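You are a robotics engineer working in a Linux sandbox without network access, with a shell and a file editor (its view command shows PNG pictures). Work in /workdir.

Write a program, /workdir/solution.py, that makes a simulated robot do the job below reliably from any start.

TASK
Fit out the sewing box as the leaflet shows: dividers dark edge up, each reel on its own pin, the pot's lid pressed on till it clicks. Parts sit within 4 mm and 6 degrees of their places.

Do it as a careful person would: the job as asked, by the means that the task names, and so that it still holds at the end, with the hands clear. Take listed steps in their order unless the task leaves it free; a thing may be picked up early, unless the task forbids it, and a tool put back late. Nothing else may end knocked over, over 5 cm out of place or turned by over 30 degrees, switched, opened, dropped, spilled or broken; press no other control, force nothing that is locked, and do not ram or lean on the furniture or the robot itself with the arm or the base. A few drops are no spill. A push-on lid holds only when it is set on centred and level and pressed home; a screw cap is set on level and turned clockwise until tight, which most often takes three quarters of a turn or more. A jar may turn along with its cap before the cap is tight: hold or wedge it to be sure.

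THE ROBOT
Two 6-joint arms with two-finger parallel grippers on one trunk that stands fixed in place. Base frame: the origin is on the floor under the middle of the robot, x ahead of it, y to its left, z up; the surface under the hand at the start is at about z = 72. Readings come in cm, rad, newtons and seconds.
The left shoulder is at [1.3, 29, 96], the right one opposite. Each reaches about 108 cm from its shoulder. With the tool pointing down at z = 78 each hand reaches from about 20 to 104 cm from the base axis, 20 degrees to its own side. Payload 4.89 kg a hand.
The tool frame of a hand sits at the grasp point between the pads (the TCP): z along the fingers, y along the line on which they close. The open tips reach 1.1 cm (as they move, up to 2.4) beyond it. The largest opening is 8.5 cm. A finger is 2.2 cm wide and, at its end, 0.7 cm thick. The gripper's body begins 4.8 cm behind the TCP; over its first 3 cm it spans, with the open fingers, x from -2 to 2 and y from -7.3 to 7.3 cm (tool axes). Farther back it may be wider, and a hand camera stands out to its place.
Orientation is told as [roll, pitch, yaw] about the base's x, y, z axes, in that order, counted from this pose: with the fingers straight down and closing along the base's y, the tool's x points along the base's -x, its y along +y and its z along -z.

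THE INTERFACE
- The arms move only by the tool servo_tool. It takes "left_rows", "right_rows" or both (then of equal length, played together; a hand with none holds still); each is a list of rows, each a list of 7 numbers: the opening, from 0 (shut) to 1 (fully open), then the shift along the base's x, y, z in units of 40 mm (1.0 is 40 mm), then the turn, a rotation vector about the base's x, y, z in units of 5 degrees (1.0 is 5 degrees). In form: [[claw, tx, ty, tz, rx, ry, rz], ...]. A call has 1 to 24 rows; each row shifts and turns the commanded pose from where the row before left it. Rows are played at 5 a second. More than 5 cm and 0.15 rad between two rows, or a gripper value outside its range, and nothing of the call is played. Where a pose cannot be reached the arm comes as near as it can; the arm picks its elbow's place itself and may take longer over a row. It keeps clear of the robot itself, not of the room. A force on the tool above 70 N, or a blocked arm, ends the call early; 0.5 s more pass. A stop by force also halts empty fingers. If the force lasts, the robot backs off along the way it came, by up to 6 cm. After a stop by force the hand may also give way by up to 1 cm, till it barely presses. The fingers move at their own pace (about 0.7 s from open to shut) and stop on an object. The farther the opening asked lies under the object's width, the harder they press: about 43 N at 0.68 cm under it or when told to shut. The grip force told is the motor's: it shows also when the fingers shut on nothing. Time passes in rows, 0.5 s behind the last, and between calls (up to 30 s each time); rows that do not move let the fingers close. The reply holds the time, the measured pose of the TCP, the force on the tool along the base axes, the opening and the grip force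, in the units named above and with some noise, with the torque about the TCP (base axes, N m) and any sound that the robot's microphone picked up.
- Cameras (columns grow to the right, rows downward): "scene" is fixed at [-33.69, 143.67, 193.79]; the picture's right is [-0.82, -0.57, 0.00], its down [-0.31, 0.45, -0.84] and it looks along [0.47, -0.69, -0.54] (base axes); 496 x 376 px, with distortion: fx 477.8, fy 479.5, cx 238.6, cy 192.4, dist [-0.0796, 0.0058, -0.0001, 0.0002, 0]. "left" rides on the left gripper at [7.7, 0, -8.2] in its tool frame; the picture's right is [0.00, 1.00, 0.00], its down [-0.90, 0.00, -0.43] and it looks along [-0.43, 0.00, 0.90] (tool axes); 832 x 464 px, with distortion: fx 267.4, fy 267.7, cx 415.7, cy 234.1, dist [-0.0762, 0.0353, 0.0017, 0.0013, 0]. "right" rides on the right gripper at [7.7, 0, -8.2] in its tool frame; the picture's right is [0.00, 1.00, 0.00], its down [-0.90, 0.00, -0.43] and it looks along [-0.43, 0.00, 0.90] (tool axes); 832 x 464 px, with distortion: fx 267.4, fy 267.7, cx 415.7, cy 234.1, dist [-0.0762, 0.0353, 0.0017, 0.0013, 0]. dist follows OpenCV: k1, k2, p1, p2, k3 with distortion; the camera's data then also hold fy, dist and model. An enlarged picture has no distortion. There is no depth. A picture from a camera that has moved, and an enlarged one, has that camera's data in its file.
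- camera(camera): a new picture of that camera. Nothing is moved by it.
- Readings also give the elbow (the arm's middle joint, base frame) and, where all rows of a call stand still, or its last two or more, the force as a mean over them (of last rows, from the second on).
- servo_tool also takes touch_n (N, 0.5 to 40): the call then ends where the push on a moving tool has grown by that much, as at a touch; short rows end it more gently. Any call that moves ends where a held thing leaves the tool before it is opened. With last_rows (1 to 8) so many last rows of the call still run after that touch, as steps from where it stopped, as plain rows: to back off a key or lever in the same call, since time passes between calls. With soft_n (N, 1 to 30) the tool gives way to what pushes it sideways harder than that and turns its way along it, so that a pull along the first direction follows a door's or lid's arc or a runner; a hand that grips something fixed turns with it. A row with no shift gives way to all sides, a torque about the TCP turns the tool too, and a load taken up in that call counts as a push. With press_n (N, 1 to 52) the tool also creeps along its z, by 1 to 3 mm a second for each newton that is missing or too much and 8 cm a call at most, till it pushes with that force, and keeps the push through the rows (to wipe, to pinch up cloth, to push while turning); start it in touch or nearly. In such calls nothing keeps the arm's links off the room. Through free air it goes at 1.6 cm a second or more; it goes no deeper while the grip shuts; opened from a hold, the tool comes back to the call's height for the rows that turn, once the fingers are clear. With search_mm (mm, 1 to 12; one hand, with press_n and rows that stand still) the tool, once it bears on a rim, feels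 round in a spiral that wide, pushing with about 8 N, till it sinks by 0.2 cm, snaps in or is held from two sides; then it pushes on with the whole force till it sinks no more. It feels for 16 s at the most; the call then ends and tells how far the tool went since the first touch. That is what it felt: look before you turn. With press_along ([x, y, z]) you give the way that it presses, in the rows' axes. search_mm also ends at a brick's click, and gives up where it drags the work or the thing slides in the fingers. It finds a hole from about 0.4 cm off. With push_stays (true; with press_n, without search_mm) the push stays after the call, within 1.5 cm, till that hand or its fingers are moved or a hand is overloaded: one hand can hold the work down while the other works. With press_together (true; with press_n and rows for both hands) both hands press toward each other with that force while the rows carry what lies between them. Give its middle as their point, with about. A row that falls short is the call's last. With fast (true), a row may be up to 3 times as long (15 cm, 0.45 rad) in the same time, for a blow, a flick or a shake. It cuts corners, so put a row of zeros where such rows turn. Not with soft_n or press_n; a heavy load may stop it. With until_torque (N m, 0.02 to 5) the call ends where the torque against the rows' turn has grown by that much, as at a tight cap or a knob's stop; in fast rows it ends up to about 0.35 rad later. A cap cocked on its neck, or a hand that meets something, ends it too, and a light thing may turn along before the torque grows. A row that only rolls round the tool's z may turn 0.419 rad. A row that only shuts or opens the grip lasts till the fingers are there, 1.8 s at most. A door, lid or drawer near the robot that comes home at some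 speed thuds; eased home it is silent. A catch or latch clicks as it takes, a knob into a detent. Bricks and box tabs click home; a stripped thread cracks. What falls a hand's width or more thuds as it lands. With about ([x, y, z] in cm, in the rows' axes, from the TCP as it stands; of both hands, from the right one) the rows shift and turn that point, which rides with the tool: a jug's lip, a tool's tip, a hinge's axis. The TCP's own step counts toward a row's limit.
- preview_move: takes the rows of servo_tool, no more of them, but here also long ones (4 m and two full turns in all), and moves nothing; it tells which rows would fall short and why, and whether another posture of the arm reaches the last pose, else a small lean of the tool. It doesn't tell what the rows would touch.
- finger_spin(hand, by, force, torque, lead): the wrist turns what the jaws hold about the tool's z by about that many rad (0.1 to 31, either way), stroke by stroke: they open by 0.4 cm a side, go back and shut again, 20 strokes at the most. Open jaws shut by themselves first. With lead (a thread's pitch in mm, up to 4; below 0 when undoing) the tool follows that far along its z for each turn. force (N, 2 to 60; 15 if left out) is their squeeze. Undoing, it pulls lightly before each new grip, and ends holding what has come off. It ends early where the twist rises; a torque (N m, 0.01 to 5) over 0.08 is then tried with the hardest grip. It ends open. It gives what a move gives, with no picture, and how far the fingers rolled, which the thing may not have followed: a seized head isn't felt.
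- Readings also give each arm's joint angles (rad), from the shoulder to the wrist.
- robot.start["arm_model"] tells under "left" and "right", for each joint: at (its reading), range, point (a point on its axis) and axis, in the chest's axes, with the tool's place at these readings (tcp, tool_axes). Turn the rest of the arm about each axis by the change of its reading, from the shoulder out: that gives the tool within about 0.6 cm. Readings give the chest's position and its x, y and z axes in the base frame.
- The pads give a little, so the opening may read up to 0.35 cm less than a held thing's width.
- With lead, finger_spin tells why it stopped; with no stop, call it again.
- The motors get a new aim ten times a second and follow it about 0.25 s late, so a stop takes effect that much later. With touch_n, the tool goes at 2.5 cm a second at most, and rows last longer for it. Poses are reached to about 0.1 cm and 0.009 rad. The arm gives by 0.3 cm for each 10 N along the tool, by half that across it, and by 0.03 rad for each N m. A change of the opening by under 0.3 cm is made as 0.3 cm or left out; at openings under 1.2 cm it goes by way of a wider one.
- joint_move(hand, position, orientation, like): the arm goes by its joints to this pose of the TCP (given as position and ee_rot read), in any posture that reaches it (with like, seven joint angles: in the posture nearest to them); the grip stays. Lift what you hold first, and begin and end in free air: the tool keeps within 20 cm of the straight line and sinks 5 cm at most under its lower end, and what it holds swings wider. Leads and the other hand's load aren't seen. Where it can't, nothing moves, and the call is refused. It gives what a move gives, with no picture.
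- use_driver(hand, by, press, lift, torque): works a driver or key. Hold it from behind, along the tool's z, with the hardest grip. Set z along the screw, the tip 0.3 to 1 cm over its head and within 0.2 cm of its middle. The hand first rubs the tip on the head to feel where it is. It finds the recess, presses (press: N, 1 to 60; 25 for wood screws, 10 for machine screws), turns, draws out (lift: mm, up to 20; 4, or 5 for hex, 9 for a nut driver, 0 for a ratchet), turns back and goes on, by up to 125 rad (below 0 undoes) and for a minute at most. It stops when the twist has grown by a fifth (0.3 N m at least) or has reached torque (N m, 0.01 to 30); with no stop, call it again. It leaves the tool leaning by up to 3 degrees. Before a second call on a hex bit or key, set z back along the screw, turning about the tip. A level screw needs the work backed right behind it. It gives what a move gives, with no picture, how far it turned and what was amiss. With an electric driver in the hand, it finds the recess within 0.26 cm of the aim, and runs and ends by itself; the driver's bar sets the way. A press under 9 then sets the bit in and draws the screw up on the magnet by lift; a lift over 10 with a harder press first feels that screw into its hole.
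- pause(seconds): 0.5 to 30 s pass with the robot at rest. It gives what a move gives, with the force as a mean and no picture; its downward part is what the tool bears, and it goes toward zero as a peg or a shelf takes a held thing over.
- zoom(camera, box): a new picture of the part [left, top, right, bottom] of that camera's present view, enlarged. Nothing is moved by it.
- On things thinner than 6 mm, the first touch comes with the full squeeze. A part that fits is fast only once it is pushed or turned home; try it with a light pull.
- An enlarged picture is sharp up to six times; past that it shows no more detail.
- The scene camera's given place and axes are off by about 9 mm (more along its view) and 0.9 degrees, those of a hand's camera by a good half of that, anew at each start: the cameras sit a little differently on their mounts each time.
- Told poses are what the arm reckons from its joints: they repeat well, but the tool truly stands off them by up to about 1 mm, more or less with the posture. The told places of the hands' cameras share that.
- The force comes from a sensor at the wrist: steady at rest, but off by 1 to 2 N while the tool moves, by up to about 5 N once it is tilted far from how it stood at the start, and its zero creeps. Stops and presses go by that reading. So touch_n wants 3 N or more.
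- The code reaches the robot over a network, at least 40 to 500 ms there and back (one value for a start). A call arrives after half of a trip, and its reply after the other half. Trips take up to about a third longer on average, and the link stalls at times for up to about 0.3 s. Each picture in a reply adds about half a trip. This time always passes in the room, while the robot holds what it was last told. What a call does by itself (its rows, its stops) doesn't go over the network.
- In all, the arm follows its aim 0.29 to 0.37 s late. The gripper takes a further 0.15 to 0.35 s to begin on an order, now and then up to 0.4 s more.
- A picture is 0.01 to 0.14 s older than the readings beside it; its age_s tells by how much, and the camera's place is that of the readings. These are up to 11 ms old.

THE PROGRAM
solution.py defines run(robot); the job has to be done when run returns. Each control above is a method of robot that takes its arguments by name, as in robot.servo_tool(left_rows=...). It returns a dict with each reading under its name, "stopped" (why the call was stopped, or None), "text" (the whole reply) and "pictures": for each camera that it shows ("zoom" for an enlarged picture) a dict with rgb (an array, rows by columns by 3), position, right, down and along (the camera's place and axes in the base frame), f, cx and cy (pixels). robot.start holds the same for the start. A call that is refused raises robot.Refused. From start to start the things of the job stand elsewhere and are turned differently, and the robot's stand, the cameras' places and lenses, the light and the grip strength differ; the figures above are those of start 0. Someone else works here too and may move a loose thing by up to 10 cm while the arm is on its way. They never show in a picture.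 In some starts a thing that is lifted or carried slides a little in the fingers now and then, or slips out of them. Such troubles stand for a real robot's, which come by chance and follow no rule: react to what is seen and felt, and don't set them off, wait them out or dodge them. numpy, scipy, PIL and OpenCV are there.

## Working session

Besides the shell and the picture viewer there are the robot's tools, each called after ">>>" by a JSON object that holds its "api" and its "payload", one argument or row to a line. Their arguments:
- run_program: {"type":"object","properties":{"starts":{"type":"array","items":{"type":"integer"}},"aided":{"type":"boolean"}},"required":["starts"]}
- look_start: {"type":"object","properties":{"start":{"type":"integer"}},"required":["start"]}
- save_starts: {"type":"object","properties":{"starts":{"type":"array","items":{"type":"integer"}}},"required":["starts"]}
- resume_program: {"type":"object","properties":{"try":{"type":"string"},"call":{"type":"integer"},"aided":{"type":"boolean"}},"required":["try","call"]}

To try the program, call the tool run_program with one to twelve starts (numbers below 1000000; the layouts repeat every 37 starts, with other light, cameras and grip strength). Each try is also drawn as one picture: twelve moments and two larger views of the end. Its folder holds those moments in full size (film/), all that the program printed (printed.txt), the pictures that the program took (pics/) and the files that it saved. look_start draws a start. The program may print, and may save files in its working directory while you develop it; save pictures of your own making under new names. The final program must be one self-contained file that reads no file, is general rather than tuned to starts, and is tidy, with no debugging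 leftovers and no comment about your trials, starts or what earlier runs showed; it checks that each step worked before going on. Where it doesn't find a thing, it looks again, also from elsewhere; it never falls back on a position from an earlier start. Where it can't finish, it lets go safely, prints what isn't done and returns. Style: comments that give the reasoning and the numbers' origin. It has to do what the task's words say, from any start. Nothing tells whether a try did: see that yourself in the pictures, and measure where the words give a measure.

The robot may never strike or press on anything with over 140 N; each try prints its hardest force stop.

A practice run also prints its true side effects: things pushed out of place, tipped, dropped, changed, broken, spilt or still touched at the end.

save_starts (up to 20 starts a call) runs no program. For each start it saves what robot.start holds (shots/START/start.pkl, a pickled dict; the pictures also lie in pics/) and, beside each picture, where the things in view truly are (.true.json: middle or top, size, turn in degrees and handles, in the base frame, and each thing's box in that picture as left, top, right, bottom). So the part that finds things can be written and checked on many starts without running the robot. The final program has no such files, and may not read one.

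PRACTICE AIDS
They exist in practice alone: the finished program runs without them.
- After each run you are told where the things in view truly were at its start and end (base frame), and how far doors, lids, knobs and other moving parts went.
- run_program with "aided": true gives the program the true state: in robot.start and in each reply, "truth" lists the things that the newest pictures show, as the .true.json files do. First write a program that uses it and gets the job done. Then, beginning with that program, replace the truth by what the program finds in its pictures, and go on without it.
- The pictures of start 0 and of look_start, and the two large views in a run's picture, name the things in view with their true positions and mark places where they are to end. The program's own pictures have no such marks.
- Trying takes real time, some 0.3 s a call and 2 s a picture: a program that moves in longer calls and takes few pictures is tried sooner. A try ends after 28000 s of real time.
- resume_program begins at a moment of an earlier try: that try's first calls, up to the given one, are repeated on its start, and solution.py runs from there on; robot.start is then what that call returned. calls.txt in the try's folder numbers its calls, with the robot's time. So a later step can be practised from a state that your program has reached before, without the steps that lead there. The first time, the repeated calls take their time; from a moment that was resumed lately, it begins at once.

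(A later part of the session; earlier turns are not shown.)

```bash
cd /workdir; df -h . | tail -1; mkdir -p src; cat > src/a_geo.py <<'E'
import cv2
import numpy as np
from scipy.optimize import least_squares
from scipy.spatial.transform import Rotation

UP = np.array([0.0, 0.0, 1.0])
rad = np.radians


def pose(shift=(0, 0, 0), turn=(0, 0, 0)):
    """A 4x4 pose from a shift and a rotation vector."""
    T = np.eye(4)
    T[:3, :3] = cv2.Rodrigues(np.asarray(turn, float))[0]
    T[:3, 3] = shift
    return T


def inverse(T):
    return np.linalg.inv(T)


def apply(T, points):
    return np.asarray(points, float) @ T[:3, :3].T + T[:3, 3]


def shifted(T, shift):
    return pose(shift) @ T


def at_height(T, z):
    return shifted(T, UP * (z - T[2, 3]))


def turn_between(A, B):
    """The rotation vector, in base axes, that turns pose A into pose B."""
    return Rotation.from_matrix(B[:3, :3] @ A[:3, :3].T).as_rotvec()


def yaw_of(T):
    return np.arctan2(T[1, 0], T[0, 0])


def wrap(angle, period=2 * np.pi):
    return (angle + period / 2) % period - period / 2


def norm(v):
    return np.linalg.norm(v, axis=-1)


def tool_pose(point, heading, lean=0.0):
    """Fingers down, the camera facing `heading`, the tips swung that way by `lean`."""
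    return pose(point, UP * heading) @ pose(turn=(0, np.pi - lean, 0))


def heading_of(T):
    return np.arctan2(-T[0, 1], T[1, 1])
E
cat > src/proto_hand.py <<'E'

import pickle
FULL=8.52
MOUNT=np.array([[0,-.9033,-.4291,7.7],[1,0,0,0],[0,-.4291,.9033,-8.2],[0,0,0,1]])
def tip_reach(w): return np.interp(w,[0,1.7,2.9,4.25,5.1,6.45,8.52],[2.42,2.44,2.38,2.23,2.08,1.8,1.09])
class Hand:
    def __init__(s,robot,name):
        s.robot,s.name=robot,name
        m=robot.start['arm_model'][name];P=np.array(m['point']);A=np.array(m['axis'])
        flat=lambda v:norm(v-A[1]*(v@A[1]))
        s.base=P[0]+robot.start['chest position']
        s.span=flat(P[3]-P[1])+flat(P[4]-P[3]);s.side=(P[5]-P[0])@A[1]
        s.knuckle=abs((P[6]-P[5])@A[5]);s.length=abs((np.array(m['tcp'])-P[5])@A[6])
        s.asked=FULL;s.read(robot.start)
    def read(s,r):
        n=s.name;s.reply=r
        s.T=pose(r[n+'_position']);s.T[:3,:3]=Rotation.from_euler('xyz',r[n+'_ee_rot']).as_matrix()@np.diag([-1,1,-1])
        s.opening=r[n+'_opening'];s.force=np.array(r[n+'_wrist_force'])
        return r
    def plane(s,T):
        w=T[:3,3]-s.length*T[:3,2]-s.base
        return np.arctan2(w[1],w[0])-np.arcsin(np.clip(s.side/norm(w[:2]),-1,1)),w
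    def stretch(s,T):
        a,w=s.plane(T);n=np.array([-np.sin(a),np.cos(a),0])
        k=np.cross(T[:3,2],n)
        return norm(w-s.side*n-s.knuckle*k/norm(k))
    def reaches(s,T): return 16<s.stretch(T)<s.span-1.5
    def play(s,steps,**k):
        rows=[[float(np.clip(s.asked/FULL,0,1)),*map(float,np.asarray(d)/4),*map(float,np.degrees(r)/5)] for d,r in steps]
        for i in range(0,len(rows),24):
            r=s.read(s.robot.servo_tool(**{s.name+'_rows':rows[i:i+24]},**k))
            extra=[l for l in r['text'].split('\n') if not l.startswith(('left_','right_','chest','time','left joints','right joints'))]
            if extra:print('   ',r['time'],extra)
            if r['stopped']:break
        return r
    def go(s,*goals,pace=3.5):
        steps=[];A=s.T
        for B in goals:
            ha,hb=[s.plane(T)[0]+wrap(heading_of(T)-s.plane(T)[0]) for T in(A,B)]
            a=pose(turn=-UP*ha)@A;tilt=turn_between(a,pose(turn=-UP*hb)@B)
            d=B[:3,3]-A[:3,3]
            n=int(max(norm(d)/pace,np.hypot(hb-ha,norm(tilt))/.12))+1
            W=[pose(turn=UP*(ha+(hb-ha)*t))@pose(turn=tilt*t)@a for t in np.linspace(0,1,n+1)]
            steps+=[(d/n,turn_between(W[i],W[i+1])) for i in range(n)];A=B
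        r=s.play(steps+[(np.zeros(3),np.zeros(3))])
        if norm(s.T[:3,3]-B[:3,3])>.4:print('   SHORT',s.T[:3,3],B[:3,3],s.stretch(B))
        return r
    def settle(s,G,tol=.035):
        for i in range(8):
            d=G[:3,3]-s.T[:3,3];r=turn_between(s.T,G)
            if norm(d[:2])<tol and abs(d[2])<.08 and abs(r).max()<.006:break
            s.play([(.7*d,.6*r*(abs(r)>.004))])
        print('    settle',i,np.round(d,2),np.round(r,3))
    def shift(s,d,pace,**k):
        n=int(np.ceil(norm(d)/pace));return s.play([(np.asarray(d)/n,np.zeros(3))]*n,**k)
    def jaws(s,w):
        s.asked=w;return s.play([(np.zeros(3),np.zeros(3))]*2)
def view_pose(P,heading,lean,dist,off=rad(14)):
    T=tool_pose((0,0,0),heading,lean)
    q=apply(T@MOUNT,dist*np.array([0,-np.sin(off),np.cos(off)]))
    return shifted(T,P-q)
REC=[]
def snap(h,tag,pts=None):
    if pts is None:r=h.robot.camera(camera=h.name);p=r['pictures'][h.name];box=None
    else:
        c=h.robot.start['pictures'][h.name];q=apply(inverse(h.T@MOUNT),pts);uv=q[:,:2]/q[:,2:]*c['f']+[c['cx'],c['cy']]
        lo,hi=uv.min(0),uv.max(0);sz=np.array([832,464.]);half=sz/2*np.clip(((hi-lo)/sz).max(),1/6,1)
        m=np.clip((lo+hi)/2,half,sz-half);box=[int(x) for x in(*(m-half),*(m+half))]
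        r=h.robot.zoom(camera=h.name,box=box);p=r['pictures']['zoom']
    REC.append(dict(tag=tag,hand=h.name,T=h.T,opening=h.opening,box=box,truth=r.get('truth'),keys=list(r),pic={k:v for k,v in p.items() if k!='rgb'}))
    pickle.dump(REC,open('rec.pkl','wb'))
    return r
def cube(c,r):return np.array(c)+np.array([[i,j,k] for i in(-1,1) for j in(-1,1) for k in(-1,1)])*r
E
cat > src/proto.py <<'E'
def tp(t):return pose([*t['centre'][:2],t['foot_top_z'][0]],UP*rad(t['yaw']))
# name, u,v,z seat, yaw, height,width,low,entry z, heading in part frame
JOBS=[('long divider',0,2.7,1,0,2.8,.5,1.1,3.8,0),('long divider',0,-2.7,1,0,2.8,.5,1.1,3.8,0),
('short divider',3.5,0,1,90,2.8,.5,1.1,3.8,0),('short divider',-3.5,0,1,90,2.8,.5,1.1,3.8,0)]
JOBS+=[(c+' cotton reel',u,v,1,0,4.4,2.9,2.4,4.4,90) for c,u,v in(('red',-7,5.4),('orange',0,5.4),('yellow',7,5.4),('green',-7,0),('blue',0,0),('purple',7,0))]
JOBS+=[('pincushion block',-7,-5.4,1,0,4.0,6.2,2.95,3.8,90),('button pot',0,-5.4,1,0,4.2,4.3,2.95,3.8,90),('brass thimble',7,-5.4,3.3,0,2.2,1.7,.5,5.4,90),('button pot lid',0,-5.4,4.3,0,1.1,4.9,.2,5.2,90)]
def run(robot):
    H=[Hand(robot,n) for n in('left','right')]
    print([(h.base,h.span,h.side,h.knuckle,h.length) for h in H])
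    park=lambda h:h.go(at_height(h.T,max(h.T[2,3],100)),tool_pose((46,np.sign(h.base[1])*50,108),0))
    for h in H:h.go(at_height(h.T,108))
    TR=list(robot.start['truth'])
    for h in H:
        park(h);TR+=snap(h,'survey')['truth']
    B=tp([t for t in TR if t['name']=='sewing box'][-1]);fw=yaw_of(B)+np.pi/2
    use=[h for h in H if norm(B[:2,3]-h.base[:2])<93]
    for h in use[::-1]:
        for hd,ln,ds in((0,0,24),(0,25,22),(60,15,25),(90,0,26),(0,-15,24),(0,15,34),(-60,15,25),(-90,0,26),(-30,30,22)):
            T=view_pose(apply(B,(0,0,2.5)),fw+rad(hd),rad(ln),ds)
            if not h.reaches(T):continue
            h.go(T);r=snap(h,'cal');snap(h,'calz',apply(B,cube((0,0,2),(12,9.5,2))))
        if h is not use[0]:park(h)
    last=use[0]
    for name,u,v,z,yaw,ht,w,low,entry,hd in JOBS:
        h=use[0] if 'divider' in name else use[-1]
        if h is not last:park(last)
        if name in('red cotton reel',) or (v==2.7):
            P=apply(B,(-27 if 'div' in name else 27,2,1));T=view_pose(P,fw,0,28)
            if not h.reaches(T):T=view_pose(P,fw,rad(-10),28)
            h.asked=FULL;h.go(at_height(h.T,max(h.T[2,3],90)),T);TR=snap(h,'tray')['truth'];snap(h,'trayz',cube(P,(12,12,1)))
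        last=h
        def find(TR,near=None):
            c=[t for t in TR if t['name']==name and abs(apply(inverse(B),t['centre'])[0])>12]
            if near is not None:c.sort(key=lambda t:norm(np.array(t['centre'][:2])-near[:2,3]))
            return c[0] if c else None
        t=find(TR)
        if t is None:print('missing',name);continue
        X=tp(t);seat=B@pose((u,v,z),UP*rad(yaw))
        for ln in(0,5,10,15,20,25):
            l=rad(ln);tz=low+1.1*np.sin(l);mid=(tz+ht)/2
            G=tool_pose((0,0,mid),rad(hd),l)@pose((0,0,(mid-tz)/np.cos(l)-tip_reach(w)))
            if all(h.reaches(shifted(Y@G,UP*dz)) for Y in(X,seat) for dz in(0,8)):break
        print(name,h.name,'lean',ln,'t',h.reply['time'],round(h.stretch(X@G),1),round(h.stretch(seat@G),1))
        h.asked=FULL if 'div' not in name else 5
        h.go(at_height(h.T,max(h.T[2,3],84)),at_height(X@G,84))
        t=find(snap(h,'pre '+name)['truth'],X) or t
        if norm(tp(t)[:3,3]-X[:3,3])>.15:print('  MOVED',X[:3,3],t)
        X=tp(t)
        if t['tilt']>10:continue
        sz=np.array(t['size'])/2+.8
        snap(h,'prez '+name,apply(X,cube((0,0,ht/2),sz)))
        h.asked=w+1.3;h.go(at_height(X@G,83));h.go(shifted(X@G,UP*(ht-low+.4)));h.settle(shifted(X@G,UP*(ht-low+.4)),.06)
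        h.shift(UP*((X@G)[2,3]-h.T[2,3]),.4,touch_n=6)
        r=h.jaws(w-.45);print('  grip',h.opening,r[h.name+'_gripper_force'],h.force)
        I=inverse(h.T)@X;I[1,3]=0
        up=8-.5
        h.shift(UP*2,.7)
        r=h.go(shifted(h.T,UP*(up-2)),shifted(seat@inverse(I),UP*(8-z)),pace=2.5)
        r2=snap(h,'held '+name);snap(h,'heldz '+name,apply(h.T@I,cube((0,0,ht/2),sz)))
        for t in r2['truth']:
            if t['name']=='sewing box':
                if norm(tp(t)[:3,3]-B[:3,3])>.15:print('  BOX MOVED',t)
                B=tp(t)
        seat=B@pose((u,v,z),UP*rad(yaw))
        c=apply(h.T@I,(0,0,sz[2]-.8));tt=sorted([t for t in r2['truth'] if t['name']==name],key=lambda t:norm(t['centre']-c))
        print('  held',h.opening,tt and (np.round(tt[0]['centre']-c,2),tt[0]['tilt']))
        if r['stopped'] or h.opening<w-.4:
            print('  LOST',tt[:1]);continue
        T=shifted(seat@inverse(I),UP*(entry-z+.4));h.go(T,pace=2);h.settle(T)
        snap(h,'over '+name);snap(h,'overz '+name,apply(h.T@I,cube((0,0,ht/2),sz)))
        h.shift(-UP*.9,.1,touch_n=4)
        if not h.reply['stopped']:h.shift(-UP*(entry-z-.2),.2,touch_n=5)
        print('  down: above seat',np.round(apply(inverse(seat),(h.T@I)[:3,3]),2),h.force)
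        if (h.T@I)[2,3]-seat[2,3]>.3 and 'lid' not in name:
            h.play([(np.zeros(3),np.zeros(3))]*5,press_n=10,search_mm=3,press_along=[0,0,-1])
            print('  search: above seat',np.round(apply(inverse(seat),(h.T@I)[:3,3]),2),h.force)
            if (h.T@I)[2,3]-seat[2,3]>.3:
                h.shift(-UP*((h.T@I)[2,3]-seat[2,3]+.5),.2,touch_n=10)
                print('  down: above seat',np.round(apply(inverse(seat),(h.T@I)[:3,3]),2),h.force)
        h.jaws(w+.6);h.shift(UP*5,1.5)
        if 'lid' in name:
            snap(h,'lidon',apply(seat,cube((0,0,0),4)))
            h.jaws(1.5);h.go(tool_pose(apply(seat,(0,0,5)),fw));h.shift(-UP*2,.1,touch_n=4);print('  lid top',h.T[2,3]-2.44-72)
            for f in(10,20,30,40,50):
                r=h.play([(np.zeros(3),np.zeros(3))]*5,press_n=f);print('  press',f,h.T[2,3]-2.44-72,h.force)
                if 'click' in r['text']:print(r.keys());break
            h.shift(UP*2,1);h.shift(-UP*2.4,.1,touch_n=4);print('  lid top',h.T[2,3]-2.44-72)
            h.shift(UP*5,1.5)
        h.jaws(FULL)
        r=snap(h,'after '+name)
        tt=sorted([t for t in r['truth'] if t['name']==name],key=lambda t:norm(t['centre']-seat[:3,3]))
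        if tt:print('  result',np.round(apply(inverse(B),tp(tt[0])[:3,3]),2),tt[0]['tilt'],tt[0]['yaw'])
    h.go(view_pose(apply(B,(0,0,2.5)),fw,rad(5),24));snap(h,'end');snap(h,'endz',apply(B,cube((0,0,2),(12,9.5,2))))
E
cat src/a_geo.py src/proto_hand.py src/proto.py > solution.py
```

```text
/dev/vda        252G  1.6G   80G   2% /
```

>>> {"api": "run_program", "payload": {
  "starts": [1,2,4,8,24,36],
  "aided": true
}}

```text
start 1: the program ran to its end; ended at 745 s after 468 calls; force stops 0; side effects: none; picture: runs/007_start1/film.png
truly, at the start (base frame, cm): sewing box middle [72.0, -10.5, 74.7], turned -90.0 degrees; long divider middle [72.4, 16.3, 73.9], turned -88.0 degrees; short divider middle [68.0, 16.1, 73.9], turned -88.0 degrees; long divider middle [81.2, 16.6, 73.9], turned -88.0 degrees; short divider middle [76.8, 16.4, 73.9], turned -88.0 degrees; red cotton reel middle [81.0, -40.5, 74.7], turned -90.0 degrees; orange cotton reel middle [74.5, -28.7, 74.7], turned -90.0 degrees; yellow cotton reel middle [81.0, -46.3, 74.7], turned -90.0 degrees; green cotton reel middle [81.0, -28.7, 74.7], turned -90.0 degrees; blue cotton reel middle [74.5, -34.5, 74.7], turned -90.0 degrees; purple cotton reel middle [81.0, -34.5, 74.7], turned -90.0 degrees; pincushion block middle [67.6, -30.5, 75.3], turned -90.0 degrees; button pot middle [67.6, -39.5, 74.6], turned -90.0 degrees; brass thimble middle [67.4, -46.3, 73.6], turned -90.0 degrees; button pot lid middle [74.3, -43.7, 73.1], turned -90.0 degrees; notions tray middle [74.0, -37.5, 72.8], turned -90.0 degrees
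truly, at the end (base frame, cm): sewing box middle [69.9, -3.8, 74.7], turned -75.0 degrees; long divider middle [72.5, -6.9, 76.1], turned -71.0 degrees; short divider middle [71.6, -3.2, 77.3], turned -34.0 degrees; long divider middle [66.2, -2.6, 75.5], turned -71.0 degrees; short divider middle [65.8, -0.5, 77.0], turned 21.0 degrees; red cotton reel middle [72.7, 6.0, 74.4], turned -75.0 degrees; orange cotton reel middle [75.2, -2.4, 75.2], turned -80.0 degrees; yellow cotton reel middle [77.0, -9.4, 77.1], turned -79.0 degrees; green cotton reel middle [65.7, 3.5, 74.4], turned -93.0 degrees; blue cotton reel middle [73.8, 0.4, 74.5], turned -49.0 degrees; purple cotton reel middle [71.8, -10.5, 75.2], turned -56.0 degrees; pincushion block middle [60.1, 1.2, 79.0], turned -76.0 degrees; button pot middle [64.5, -5.5, 76.4], turned -58.0 degrees; brass thimble middle [66.4, -12.0, 76.5], turned -64.0 degrees; button pot lid middle [64.5, -5.5, 79.0], turned -80.0 degrees; sewing box leaflet middle [101.2, -10.5, 85.3], turned -92.0 degrees
0.03 -0.02 -0.05] [-0.002 -0.001 -0.003]
    628.7 ["stopped in row 3 (right hand): the force on the tool changed by as much as was asked; the commanded pose now lies on the row's line, as far along as the tool got"]
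  down: above seat [-0.03  0.01  2.21] [ 0.7 -1.   0. ]
    646.0 ['the right tool went since the first touch: [-0.11, -0.11, -0.7]']
  search: above seat [-0.06 -0.15  1.49] [-3.  -3.5  8.5]
    648.1 ["stopped in row 7 (right hand): the force on the tool changed by as much as was asked; the commanded pose now lies on the row's line, as far along as the tool got"]
  down: above seat [-0.16  0.01  0.97] [-0.5 -0.2  1.5]
  result [ 0.1  -5.82  1.6 ] 31 -60.0
brass thimble right lean 0 t 652.8 50.2 56.6
    settle 0 [0.   0.03 0.02] [ 0.004 -0.002 -0.003]
  grip 1.81 22.3 [ 0.7 -0.9  0.1]
  held 1.78 (array([ 0.01, -0.07, -0.  ]), 0)
    settle 7 [-0.05  0.02 -0.01] [ 0.003 -0.002 -0.   ]
    683.9 ["stopped in row 10 (right hand): the force on the tool changed by as much as was asked; the commanded pose now lies on the row's line, as far along as the tool got"]
  down: above seat [ 0.01 -0.07  0.15] [ 0.  -0.8  0.6]
  result [ 7.01 -5.5   3.4 ] 0 -64.0
button pot lid right lean 0 t 689.1 57.1 58.4
    settle 7 [-0.08  0.01  0.01] [-0.002 -0.009 -0.002]
  grip 4.85 18.0 [ 0.9 -0.5  0.3]
  held 4.85 (array([ 0.06, -0.04,  0.03]), 0)
   SHORT [64.7  -5.28 80.4 ] [64.60789704 -5.22275714 79.85003084] 58.299996173844164
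    settle 3 [-0.    0.01  0.05] [ 0.001  0.004 -0.001]
    719.2 ["stopped in row 9 (right hand): the force on the tool changed by as much as was asked; the commanded pose now lies on the row's line, as far along as the tool got"]
  down: above seat [-0.02 -0.1   0.74] [ 1.9 -1.6  0.6]
   SHORT [64.78 -5.16 81.92] [64.68400054 -5.19762284 81.3       ] 58.73437775319952
    727.1 ["stopped in row 4 (right hand): the force on the tool changed by as much as was asked; the commanded pose now lies on the row's line, as far along as the tool got"]
  lid top 7.579999999999998
  press 10 7.519999999999996 [ 0.3 -0.5  9.2]
  press 20 7.400000000000006 [ 0.1  0.3 19.5]
  press 30 7.3500000000000085 [-0.5  0.1 28.5]
  press 40 7.359999999999999 [-3.2 -1.  39.8]
  press 50 7.340000000000003 [-5.2 -1.5 49.7]
    738.6 ["stopped in row 3 (right hand): the force on the tool changed by as much as was asked; the commanded pose now lies on the row's line, as far along as the tool got"]
  lid top 7.540000000000006
  result [ 0.24 -5.66  6.4 ] 2 -80.0

start 2: the program ran to its end; ended at 670 s after 413 calls; force stops 0; side effects: none; picture: runs/007_start2/film.png
truly, at the start (base frame, cm): sewing box middle [43.7, 51.9, 74.7], turned -45.0 degrees; long divider middle [25.0, 69.5, 73.9], turned -45.0 degrees; short divider middle [21.8, 66.4, 73.9], turned -45.0 degrees; long divider middle [31.2, 75.7, 73.9], turned -45.0 degrees; short divider middle [28.1, 72.6, 73.9], turned -45.0 degrees; red cotton reel middle [71.8, 35.7, 74.7], turned -45.0 degrees; orange cotton reel middle [58.8, 39.5, 74.7], turned -45.0 degrees; yellow cotton reel middle [75.9, 31.6, 74.7], turned -45.0 degrees; green cotton reel middle [63.4, 44.1, 74.7], turned -45.0 degrees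; blue cotton reel middle [62.9, 35.4, 74.7], turned -45.0 degrees; purple cotton reel middle [67.5, 40.0, 74.7], turned -45.0 degrees; pincushion block middle [55.2, 33.3, 75.3], turned -45.0 degrees; button pot middle [61.6, 26.9, 74.6], turned -45.0 degrees; brass thimble middle [66.3, 22.0, 73.6], turned -45.0 degrees; button pot lid middle [69.3, 28.7, 73.1], turned -45.0 degrees; divider tray middle [26.5, 71.1, 72.8], turned -45.0 degrees
truly, at the end (base frame, cm): sewing box middle [43.4, 51.8, 74.7], turned -45.0 degrees; long divider middle [45.3, 53.7, 74.4], turned -45.0 degrees; short divider middle [45.9, 49.4, 74.4], turned 45.0 degrees; long divider middle [41.5, 49.9, 74.4], turned -45.0 degrees; short divider middle [41.0, 54.3, 74.4], turned 45.0 degrees; red cotton reel middle [42.4, 60.6, 75.2], turned -45.0 degrees; orange cotton reel middle [47.2, 55.6, 75.2], turned -51.0 degrees; yellow cotton reel middle [52.2, 50.6, 75.2], turned -45.0 degrees; green cotton reel middle [38.5, 56.8, 75.2], turned -45.0 degrees; blue cotton reel middle [43.4, 51.8, 75.2], turned -45.0 degrees; purple cotton reel middle [48.4, 46.8, 75.2], turned -45.0 degrees; pincushion block middle [34.6, 53.0, 75.8], turned -45.0 degrees; button pot middle [39.6, 48.0, 75.1], turned -45.0 degrees; brass thimble middle [44.5, 43.0, 76.5], turned -45.0 degrees; button pot lid middle [39.6, 48.0, 76.9], turned -45.0 degrees; sewing box leaflet middle [63.3, 72.6, 85.3], turned -38.0 degrees
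bove seat [-0.14 -0.17  0.37] [ 0.3 -0.2  0. ]
  result [-7.21 -5.52  1.  ] 0 -45.0
button pot left lean 0 t 529.4 46.4 22.5
    settle 1 [-0.01  0.05 -0.02] [-0.002  0.002  0.   ]
  grip 4.28 19.2 [-0.1 -0.1  0.2]
  BOX MOVED {'name': 'sewing box', 'centre': [43.4, 51.8, 74.7], 'size': [22.6, 17.8, 5.4], 'yaw': -45.0, 'tilt': 0, 'foot_top_z': [72.0, 77.4]}
  held 4.28 (array([ 0.06, -0.01, -0.01]), 0)
    settle 3 [ 0.01 -0.03 -0.01] [-0.  0.  0.]
    562.8 ["stopped in row 13 (left hand): the force on the tool changed by as much as was asked; the commanded pose now lies on the row's line, as far along as the tool got"]
  down: above seat [-0.04 -0.01 -0.02] [0.1 0.2 0.5]
  result [-0.   -5.37  1.  ] 0 -45.0
brass thimble left lean 0 t 568.4 52.3 26.9
    settle 0 [-0.02 -0.03  0.02] [-0.002  0.002  0.   ]
  grip 1.8 16.5 [-0.3 -0.1  0.9]
  held 1.8 (array([-0.  , -0.08, -0.01]), 0)
    settle 6 [0.   0.02 0.01] [ 0.002  0.002 -0.001]
    603.3 ["stopped in row 10 (left hand): the force on the tool changed by as much as was asked; the commanded pose now lies on the row's line, as far along as the tool got"]
  down: above seat [0.04 0.   0.14] [-0.1 -0.5  0.4]
  result [ 7.   -5.44  3.4 ] 0 -45.0
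button pot lid left lean 0 t 609.0 53.4 22.4
    settle 1 [0.   0.03 0.06] [ 0.004  0.    -0.001]
  grip 4.85 19.0 [-0.2  0.4  0.2]
  held 4.85 (array([ 0.04, -0.02, -0.04]), 0)
    settle 0 [ 0.   -0.   -0.04] [ 0.     0.003 -0.   ]
    636.8 ["stopped in row 3 (left hand): the force on the tool changed by as much as was asked; the commanded pose now lies on the row's line, as far along as the tool got"]
  down: above seat [-0.    0.02  0.21] [-0.2 -0.1  0.4]
    648.0 ["stopped in row 15 (left hand): the force on the tool changed by as much as was asked; the commanded pose now lies on the row's line, as far along as the tool got"]
  lid top 5.609999999999999
  press 10 5.579999999999998 [-0.1  0.3  9.1]
  press 20 5.519999999999996 [-2.1 -1.  21.3]
    654.0 ['heard: snap']
  press 30 5.400000000000006 [-2.2 -1.2 29.6]
  press 40 5.3700000000000045 [-2.1 -1.2 37.5]
  press 50 5.3500000000000085 [-3.6 -2.4 51.9]
    660.5 ['stopped in row 2 (left hand): the held thing left the tool; the commanded pose is now the measured one']
    662.3 ["stopped in row 5 (left hand): the force on the tool changed by as much as was asked; the commanded pose now lies on the row's line, as far along as the tool got"]
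  lid top 5.490000000000009
  result [-0.   -5.37  4.4 ] 0 -45.0

start 4: the program ran to its end; ended at 608 s after 413 calls; force stops 0; side effects: none; picture: runs/007_start4/film.png
truly, at the start (base frame, cm): sewing box middle [50.6, -44.2, 74.7], turned -135.0 degrees; long divider middle [69.4, -26.2, 73.9], turned -136.0 degrees; short divider middle [66.3, -23.0, 73.9], turned -136.0 degrees; long divider middle [75.5, -32.5, 73.9], turned -136.0 degrees; short divider middle [72.4, -29.3, 73.9], turned -136.0 degrees; red cotton reel middle [35.7, -71.8, 74.7], turned -135.0 degrees; orange cotton reel middle [39.5, -58.8, 74.7], turned -135.0 degrees; yellow cotton reel middle [31.6, -75.9, 74.7], turned -135.0 degrees; green cotton reel middle [44.1, -63.4, 74.7], turned -135.0 degrees; blue cotton reel middle [35.4, -62.9, 74.7], turned -135.0 degrees; purple cotton reel middle [40.0, -67.5, 74.7], turned -135.0 degrees; pincushion block middle [33.3, -55.2, 75.3], turned -135.0 degrees; button pot middle [26.9, -61.6, 74.6], turned -135.0 degrees; brass thimble middle [22.0, -66.3, 73.6], turned -135.0 degrees; button pot lid middle [28.7, -69.3, 73.1], turned -135.0 degrees; notions tray middle [32.9, -64.7, 72.8], turned -135.0 degrees
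truly, at the end (base frame, cm): sewing box middle [50.6, -44.1, 74.7], turned -135.0 degrees; long divider middle [52.5, -46.0, 74.4], turned -135.0 degrees; short divider middle [48.1, -46.6, 75.5], turned -45.0 degrees; long divider middle [48.8, -42.2, 75.8], turned -135.0 degrees; short divider middle [53.1, -41.7, 76.4], turned -45.0 degrees; red cotton reel middle [59.4, -43.0, 75.2], turned -135.0 degrees; orange cotton reel middle [54.5, -47.9, 75.2], turned -135.0 degrees; yellow cotton reel middle [49.4, -52.9, 75.2], turned -121.0 degrees; green cotton reel middle [55.7, -39.2, 75.2], turned -135.0 degrees; blue cotton reel middle [50.6, -44.1, 75.2], turned -135.0 degrees; purple cotton reel middle [45.7, -49.1, 75.2], turned -135.0 degrees; pincushion block middle [51.8, -35.3, 75.8], turned -135.0 degrees; button pot middle [46.8, -40.4, 75.1], turned -136.0 degrees; brass thimble middle [41.8, -45.1, 76.5], turned -135.0 degrees; button pot lid middle [46.8, -40.3, 77.1], turned -135.0 degrees; sewing box leaflet middle [70.5, -64.8, 85.3], turned -136.0 degrees
0.02,  0.  , -0.  ]), 0)
    settle 7 [ 0.08  0.05 -0.  ] [-0.001  0.001 -0.   ]
    489.6 ["stopped in row 10 (right hand): the force on the tool changed by as much as was asked; the commanded pose now lies on the row's line, as far along as the tool got"]
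  down: above seat [-0.02 -0.01  0.99] [ 0.4 -0.9  1.5]
    502.2 ['the right tool went since the first touch: [-0.16, -0.28, -0.49]', 'stopped in row 5 (right hand): it sank and bears again, or is held from two sides; the commanded pose is now the measured one']
  search: above seat [0.1  0.13 0.46] [ 0.6 -0.4  1.1]
    503.7 ["stopped in row 4 (right hand): the force on the tool changed by as much as was asked; the commanded pose now lies on the row's line, as far along as the tool got"]
  down: above seat [0.1  0.14 0.38] [ 0.7 -0.3  0.3]
  result [ 0.07 -5.3   1.  ] 0 -135.0
brass thimble right lean 0 t 508.9 16.2 24.3
    settle 0 [ 0.01 -0.03 -0.02] [-0.001 -0.001 -0.003]
  grip 1.82 25.3 [ 0.  -0.6  0.9]
  held 1.82 (array([-0.03,  0.07, -0.04]), 0)
    settle 7 [ 0.01  0.05 -0.02] [ 0.001  0.001 -0.   ]
    543.4 ["stopped in row 10 (right hand): the force on the tool changed by as much as was asked; the commanded pose now lies on the row's line, as far along as the tool got"]
  down: above seat [-0.07 -0.    0.12] [ 0.5 -0.2  1.5]
  result [ 6.93 -5.52  3.4 ] 0 -135.0
button pot lid right lean 0 t 548.8 23.1 29.3
    settle 0 [-0.04  0.02 -0.01] [ 0.004 -0.004  0.006]
  grip 4.85 20.7 [ 0.2 -0.9  1.2]
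  held 4.85 (array([-0.02, -0.05,  0.03]), 0)
    settle 7 [-0.06 -0.03 -0.09] [ 0.001  0.001 -0.   ]
    578.8 ["stopped in row 6 (right hand): the force on the tool changed by as much as was asked; the commanded pose now lies on the row's line, as far along as the tool got"]
  down: above seat [ 0.06 -0.04  0.91] [ 0.  -0.4  1.2]
    588.0 ["stopped in row 10 (right hand): the force on the tool changed by as much as was asked; the commanded pose now lies on the row's line, as far along as the tool got"]
  lid top 6.159999999999997
  press 10 6.109999999999999 [-1.1 -0.3  9.7]
  press 20 6.079999999999998 [-3.2  0.3 19.7]
  press 30 6.010000000000005 [-4.1 -0.1 30.4]
  press 40 5.990000000000009 [-5.3  1.  38.6]
  press 50 5.980000000000004 [-6.3  4.  49.3]
    601.1 ["stopped in row 8 (right hand): the force on the tool changed by as much as was asked; the commanded pose now lies on the row's line, as far along as the tool got"]
  lid top 5.6200000000000045
  result [-0.   -5.37  4.5 ] 0 -135.0

start 8: the program ran to its end; ended at 512 s after 395 calls; force stops 0; side effects: none; picture: runs/007_start8/film.png
truly, at the start (base frame, cm): sewing box middle [82.0, -0.5, 74.7], turned -90.0 degrees; long divider middle [81.8, 26.5, 73.9], turned -90.0 degrees; short divider middle [77.4, 26.5, 73.9], turned -90.0 degrees; long divider middle [90.6, 26.5, 73.9], turned -90.0 degrees; short divider middle [86.2, 26.5, 73.9], turned -90.0 degrees; red cotton reel middle [91.0, -30.5, 74.7], turned -90.0 degrees; orange cotton reel middle [84.5, -18.7, 74.7], turned -90.0 degrees; yellow cotton reel middle [91.0, -36.3, 74.7], turned -90.0 degrees; green cotton reel middle [91.0, -18.7, 74.7], turned -90.0 degrees; blue cotton reel middle [84.5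, -24.5, 74.7], turned -90.0 degrees; purple cotton reel middle [91.0, -24.5, 74.7], turned -90.0 degrees; pincushion block middle [77.6, -20.5, 75.3], turned -90.0 degrees; button pot middle [77.6, -29.5, 74.6], turned -90.0 degrees; brass thimble middle [77.4, -36.3, 73.6], turned -90.0 degrees; button pot lid middle [84.3, -33.7, 73.1], turned -90.0 degrees; divider tray middle [84.0, 26.5, 72.8], turned -90.0 degrees
truly, at the end (base frame, cm): sewing box middle [82.0, -0.6, 74.7], turned -90.0 degrees; long divider middle [84.6, -0.6, 74.4], turned -90.0 degrees; short divider middle [82.0, -4.1, 76.2], turned 1.0 degrees; long divider middle [79.3, -0.6, 74.4], turned -90.0 degrees; short divider middle [82.0, 2.9, 74.4], turned 0.0 degrees; red cotton reel middle [87.3, 6.5, 75.2], turned -90.0 degrees; orange cotton reel middle [87.4, -0.5, 75.2], turned -90.0 degrees; yellow cotton reel middle [87.4, -7.6, 75.2], turned -90.0 degrees; green cotton reel middle [81.9, 6.4, 75.2], turned -90.0 degrees; blue cotton reel middle [82.0, -0.5, 75.2], turned -90.0 degrees; purple cotton reel middle [82.0, -7.5, 75.2], turned -90.0 degrees; pincushion block middle [76.6, 6.5, 75.8], turned -90.0 degrees; button pot middle [76.7, -0.5, 75.1], turned -90.0 degrees; brass thimble middle [76.6, -7.5, 76.5], turned -90.0 degrees; button pot lid middle [76.7, -0.5, 76.9], turned -93.0 degrees; sewing box leaflet middle [111.7, -0.5, 85.3], turned -94.0 degrees
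.04,  0.  ,  0.02]), 0)
    settle 0 [-0.02  0.01 -0.01] [ 0.003  0.    -0.   ]
    393.7 ["stopped in row 13 (right hand): the force on the tool changed by as much as was asked; the commanded pose now lies on the row's line, as far along as the tool got"]
  down: above seat [0.02 0.06 0.02] [-0.3  0.1  0.8]
  result [-7.1 -5.4  1. ] 0 -90.0
button pot right lean 0 t 398.1 61.7 71.1
    settle 1 [0.02 0.01 0.01] [-0.003 -0.    -0.002]
  grip 4.28 20.8 [-0.1 -0.2  0.5]
  held 4.28 (array([ 0.  ,  0.07, -0.04]), 0)
    settle 5 [ 0.01 -0.02  0.05] [ 0. -0. -0.]
    425.7 ["stopped in row 13 (right hand): the force on the tool changed by as much as was asked; the commanded pose now lies on the row's line, as far along as the tool got"]
  down: above seat [-0.03 -0.    0.02] [-0.3  0.   1.1]
  result [-0.  -5.4  1. ] 0 -90.0
brass thimble right lean 0 t 430.5 60.5 67.7
    settle 1 [-0.02  0.    0.01] [ 0.004 -0.002 -0.003]
  grip 1.79 25.0 [-0.3 -0.3  0.3]
  held 1.79 (array([0.02, 0.1 , 0.03]), 0)
    settle 7 [-0.03  0.05  0.01] [ 0.001 -0.002 -0.   ]
    461.3 ["stopped in row 10 (right hand): the force on the tool changed by as much as was asked; the commanded pose now lies on the row's line, as far along as the tool got"]
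  down: above seat [-0.03 -0.02  0.13] [-0.3 -0.2  0.4]
  result [ 6.9 -5.4  3.4] 0 -90.0
button pot lid right lean 0 t 466.3 67.7 71.1
    settle 1 [-0.03  0.02 -0.03] [ 0.006  0.002 -0.004]
  grip 4.83 16.5 [-0.2 -0.1  0.3]
  held 4.83 (array([-0.03,  0.04, -0.02]), 0)
    settle 0 [-0.   -0.01  0.01] [0.003 0.    0.002]
    484.6 ["stopped in row 5 (right hand): the force on the tool changed by as much as was asked; the commanded pose now lies on the row's line, as far along as the tool got"]
  down: above seat [-0.02  0.01  1.24] [-0.3  0.3  1.4]
    494.4 ["stopped in row 16 (right hand): the force on the tool changed by as much as was asked; the commanded pose now lies on the row's line, as far along as the tool got"]
  lid top 5.650000000000006
  press 10 5.609999999999999 [-1.8 -0.9 10.2]
  press 20 5.570000000000007 [-3.  -0.7 19.2]
    499.5 ['heard: snap']
  press 30 5.450000000000003 [-4.1 -2.8 30.2]
  press 40 5.409999999999997 [-6.5 -3.5 41.3]
  press 50 5.439999999999998 [-4.6 -3.7 47.9]
    506.2 ["stopped in row 5 (right hand): the force on the tool changed by as much as was asked; the commanded pose now lies on the row's line, as far along as the tool got"]
  lid top 5.519999999999996
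  result [-0.1 -5.3  4.4] 0 -93.0

start 24: the program ran to its end; ended at 560 s after 398 calls; force stops 0; side effects: none; picture: runs/007_start24/film.png
truly, at the start (base frame, cm): sewing box middle [82.0, -5.5, 74.7], turned -90.0 degrees; long divider middle [81.8, 21.5, 73.9], turned -90.0 degrees; short divider middle [77.4, 21.5, 73.9], turned -90.0 degrees; long divider middle [90.6, 21.5, 73.9], turned -90.0 degrees; short divider middle [86.2, 21.5, 73.9], turned -90.0 degrees; red cotton reel middle [91.0, -35.5, 74.7], turned -90.0 degrees; orange cotton reel middle [84.5, -23.7, 74.7], turned -90.0 degrees; yellow cotton reel middle [91.0, -41.3, 74.7], turned -90.0 degrees; green cotton reel middle [91.0, -23.7, 74.7], turned -90.0 degrees; blue cotton reel middle [84.5, -29.5, 74.7], turned -90.0 degrees; purple cotton reel middle [91.0, -29.5, 74.7], turned -90.0 degrees; pincushion block middle [77.6, -25.5, 75.3], turned -90.0 degrees; button pot middle [77.6, -34.5, 74.6], turned -90.0 degrees; brass thimble middle [77.4, -41.3, 73.6], turned -90.0 degrees; button pot lid middle [84.3, -38.7, 73.1], turned -90.0 degrees; notions tray middle [84.0, -32.5, 72.8], turned -90.0 degrees
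truly, at the end (base frame, cm): sewing box middle [81.7, -5.0, 74.7], turned -87.0 degrees; long divider middle [84.4, -4.8, 74.4], turned -87.0 degrees; short divider middle [81.9, -8.5, 74.4], turned 3.0 degrees; long divider middle [79.0, -5.1, 74.4], turned -87.0 degrees; short divider middle [81.5, -1.5, 74.4], turned 3.0 degrees; red cotton reel middle [86.8, 2.3, 75.2], turned -87.0 degrees; orange cotton reel middle [87.1, -4.8, 75.2], turned -87.0 degrees; yellow cotton reel middle [87.5, -11.7, 75.2], turned -87.0 degrees; green cotton reel middle [81.3, 2.0, 75.2], turned -87.0 degrees; blue cotton reel middle [81.7, -5.0, 75.2], turned -87.0 degrees; purple cotton reel middle [82.1, -12.0, 75.2], turned -87.0 degrees; pincushion block middle [76.1, 1.7, 75.8], turned -87.0 degrees; button pot middle [76.4, -5.3, 75.1], turned -87.0 degrees; brass thimble middle [76.7, -12.3, 76.5], turned -87.0 degrees; button pot lid middle [76.4, -5.3, 76.9], turned -87.0 degrees; sewing box leaflet middle [111.8, -7.2, 85.3], turned -85.0 degrees
eat [-0.01 -0.05  2.79] [0.2 0.4 0.3]
    448.0 ['the right tool went since the first touch: [0.18, 0.0, -2.95]', 'stopped in row 5 (right hand): it sank and bears again, or is held from two sides; the commanded pose is now the measured one']
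  search: above seat [ 0.01  0.2  -0.2 ] [0.7 0.2 1.1]
  result [-6.98 -5.24  1.  ] 0 -87.0
button pot right lean 0 t 452.7 61.0 68.5
    settle 0 [-0.01 -0.01 -0.02] [ 0.003 -0.002  0.004]
  grip 4.29 17.1 [ 0.4 -0.1 -0.2]
  held 4.29 (array([0.03, 0.01, 0.02]), 0)
    settle 0 [-0.    0.    0.01] [ 0.002  0.002 -0.003]
    475.7 ["stopped in row 13 (right hand): the force on the tool changed by as much as was asked; the commanded pose now lies on the row's line, as far along as the tool got"]
  down: above seat [ 0.04 -0.01 -0.02] [0.3 0.5 0.5]
  result [ 0.02 -5.41  1.  ] 0 -87.0
brass thimble right lean 0 t 480.5 60.3 65.8
    settle 1 [-0.01 -0.02 -0.03] [ 0.002 -0.004 -0.002]
  grip 1.79 20.2 [ 0.2  0.2 -0.2]
  held 1.79 (array([-0.06, -0.06,  0.06]), 0)
    settle 3 [-0.02  0.01  0.03] [ 0.001 -0.003  0.   ]
    507.1 ["stopped in row 10 (right hand): the force on the tool changed by as much as was asked; the commanded pose now lies on the row's line, as far along as the tool got"]
  down: above seat [0.01 0.02 0.13] [ 0.2 -0.2  0.9]
  result [ 7.03 -5.38  3.4 ] 0 -87.0
button pot lid right lean 0 t 512.1 67.3 68.5
    settle 0 [0.03 0.04 0.04] [ 0.002 -0.001  0.005]
  grip 4.84 17.2 [0.2 0.5 0.5]
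  held 4.84 (array([ 0.03, -0.01,  0.02]), 0)
    settle 0 [ 0.03  0.01 -0.03] [-0.     0.001 -0.002]
    532.9 ["stopped in row 4 (right hand): the force on the tool changed by as much as was asked; the commanded pose now lies on the row's line, as far along as the tool got"]
  down: above seat [-0.02  0.02  0.19] [0.2 0.1 1.1]
    543.1 ["stopped in row 18 (right hand): the force on the tool changed by as much as was asked; the commanded pose now lies on the row's line, as far along as the tool got"]
  lid top 5.510000000000005
  press 10 5.460000000000008 [-1.4 -0.9  9.9]
  press 20 5.400000000000006 [-1.1 -0.5 19. ]
    548.4 ['heard: snap']
  press 30 5.280000000000001 [-3.4 -0.8 30.2]
  press 40 5.280000000000001 [-5.3 -1.9 39.3]
  press 50 5.269999999999996 [-4.7 -2.  50.2]
    554.5 ["stopped in row 4 (right hand): the force on the tool changed by as much as was asked; the commanded pose now lies on the row's line, as far along as the tool got"]
  lid top 5.400000000000006
  result [ 0.02 -5.31  4.4 ] 0 -87.0

start 36: the program ran to its end; ended at 645 s after 410 calls; force stops 0; side effects: none; picture: runs/007_start36/film.png
truly, at the start (base frame, cm): sewing box middle [41.0, 54.6, 74.7], turned -47.0 degrees; long divider middle [21.4, 73.0, 73.9], turned -45.0 degrees; short divider middle [18.3, 69.9, 73.9], turned -45.0 degrees; long divider middle [27.6, 79.3, 73.9], turned -45.0 degrees; short divider middle [24.5, 76.2, 73.9], turned -45.0 degrees; red cotton reel middle [68.2, 39.2, 74.7], turned -45.0 degrees; orange cotton reel middle [55.3, 43.0, 74.7], turned -45.0 degrees; yellow cotton reel middle [72.3, 35.1, 74.7], turned -45.0 degrees; green cotton reel middle [59.9, 47.6, 74.7], turned -45.0 degrees; blue cotton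 reel middle [59.4, 38.9, 74.7], turned -45.0 degrees; purple cotton reel middle [64.0, 43.5, 74.7], turned -45.0 degrees; pincushion block middle [51.7, 36.8, 75.3], turned -45.0 degrees; button pot middle [58.1, 30.5, 74.6], turned -45.0 degrees; brass thimble middle [62.7, 25.5, 73.6], turned -45.0 degrees; button pot lid middle [65.8, 32.2, 73.1], turned -45.0 degrees; divider tray middle [23.0, 74.6, 72.8], turned -45.0 degrees
truly, at the end (base frame, cm): sewing box middle [40.6, 53.9, 74.7], turned -46.0 degrees; long divider middle [42.5, 55.8, 74.4], turned -46.0 degrees; short divider middle [43.0, 51.4, 74.4], turned 44.0 degrees; long divider middle [38.6, 52.0, 74.4], turned -46.0 degrees; short divider middle [38.1, 56.4, 76.1], turned 44.0 degrees; red cotton reel middle [39.7, 62.7, 75.2], turned -47.0 degrees; orange cotton reel middle [44.5, 57.5, 75.2], turned -46.0 degrees; yellow cotton reel middle [49.4, 52.6, 75.2], turned -46.0 degrees; green cotton reel middle [35.8, 58.9, 75.2], turned -47.0 degrees; blue cotton reel middle [40.6, 53.9, 75.2], turned -47.0 degrees; purple cotton reel middle [45.5, 48.8, 75.2], turned -46.0 degrees; pincushion block middle [31.9, 55.3, 75.8], turned -46.0 degrees; brass thimble middle [41.6, 45.1, 76.5], turned -46.0 degrees; button pot lid middle [36.6, 49.9, 76.9], turned -52.0 degrees; sewing box leaflet middle [62.4, 74.0, 85.3], turned -48.0 degrees; notions tray middle [61.2, 36.4, 72.8], turned -45.0 degrees
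   settle 1 [ 0.    0.02 -0.05] [-0.     0.     0.002]
    531.1 ["stopped in row 12 (left hand): the force on the tool changed by as much as was asked; the commanded pose now lies on the row's line, as far along as the tool got"]
  down: above seat [-0.04 -0.    0.33] [-0.3 -0.6  1. ]
    544.5 ['the left tool went since the first touch: [-0.36, -0.58, -0.42]', 'stopped in row 5 (left hand): it sank and bears again, or is held from two sides; the commanded pose is now the measured one']
  search: above seat [ 0.12 -0.62 -0.08] [-2.8  0.   2.4]
  result [ 0.03 -6.01  1.  ] 0 -43.0
brass thimble left lean 0 t 549.9 47.7 24.3
    settle 0 [-0.03  0.01 -0.  ] [-0.002 -0.005 -0.001]
  grip 1.8 20.6 [-0.3 -0.7  0.9]
  BOX MOVED {'name': 'sewing box', 'centre': [40.6, 53.9, 74.7], 'size': [22.6, 17.8, 5.4], 'yaw': -46.0, 'tilt': 0, 'foot_top_z': [72.0, 77.4]}
  held 1.8 (array([ 0.06,  0.04, -0.02]), 0)
    settle 0 [ 0.01 -0.02 -0.04] [ 0.006  0.001 -0.001]
    576.6 ["stopped in row 10 (left hand): the force on the tool changed by as much as was asked; the commanded pose now lies on the row's line, as far along as the tool got"]
  down: above seat [ 0.   -0.05  0.14] [-0.6 -1.2  1.1]
  result [ 7.02 -5.39  3.4 ] 0 -46.0
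button pot lid left lean 0 t 582.6 49.2 20.0
    settle 0 [ 0.01 -0.01  0.03] [0.006 0.003 0.001]
  grip 4.84 17.2 [ 0.2 -0.6  1.3]
  held 4.84 (array([0.01, 0.03, 0.04]), 0)
    settle 7 [ 0.   -0.05 -0.02] [ 0.002  0.001 -0.001]
    613.7 ["stopped in row 6 (left hand): the force on the tool changed by as much as was asked; the commanded pose now lies on the row's line, as far along as the tool got"]
  down: above seat [0.04 0.02 0.9 ] [ 0.1 -0.2  1. ]
    624.5 ["stopped in row 15 (left hand): the force on the tool changed by as much as was asked; the commanded pose now lies on the row's line, as far along as the tool got"]
  lid top 5.6000000000000085
  press 10 5.560000000000002 [-0.4 -0.5  9.5]
    628.4 ['heard: snap']
  press 20 5.409999999999997 [-0.6 -2.3 19.3]
  press 30 5.3799999999999955 [-1.7 -3.1 30.6]
  press 40 5.400000000000006 [-1.6 -2.3 39.2]
  press 50 5.390000000000001 [-3.4 -1.5 50.2]
    636.1 ['stopped in row 2 (left hand): the held thing left the tool; the commanded pose is now the measured one']
    638.0 ["stopped in row 5 (left hand): the force on the tool changed by as much as was asked; the commanded pose now lies on the row's line, as far along as the tool got"]
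  lid top 5.5
  result [ 0.1  -5.66  4.4 ] 0 -52.0
```

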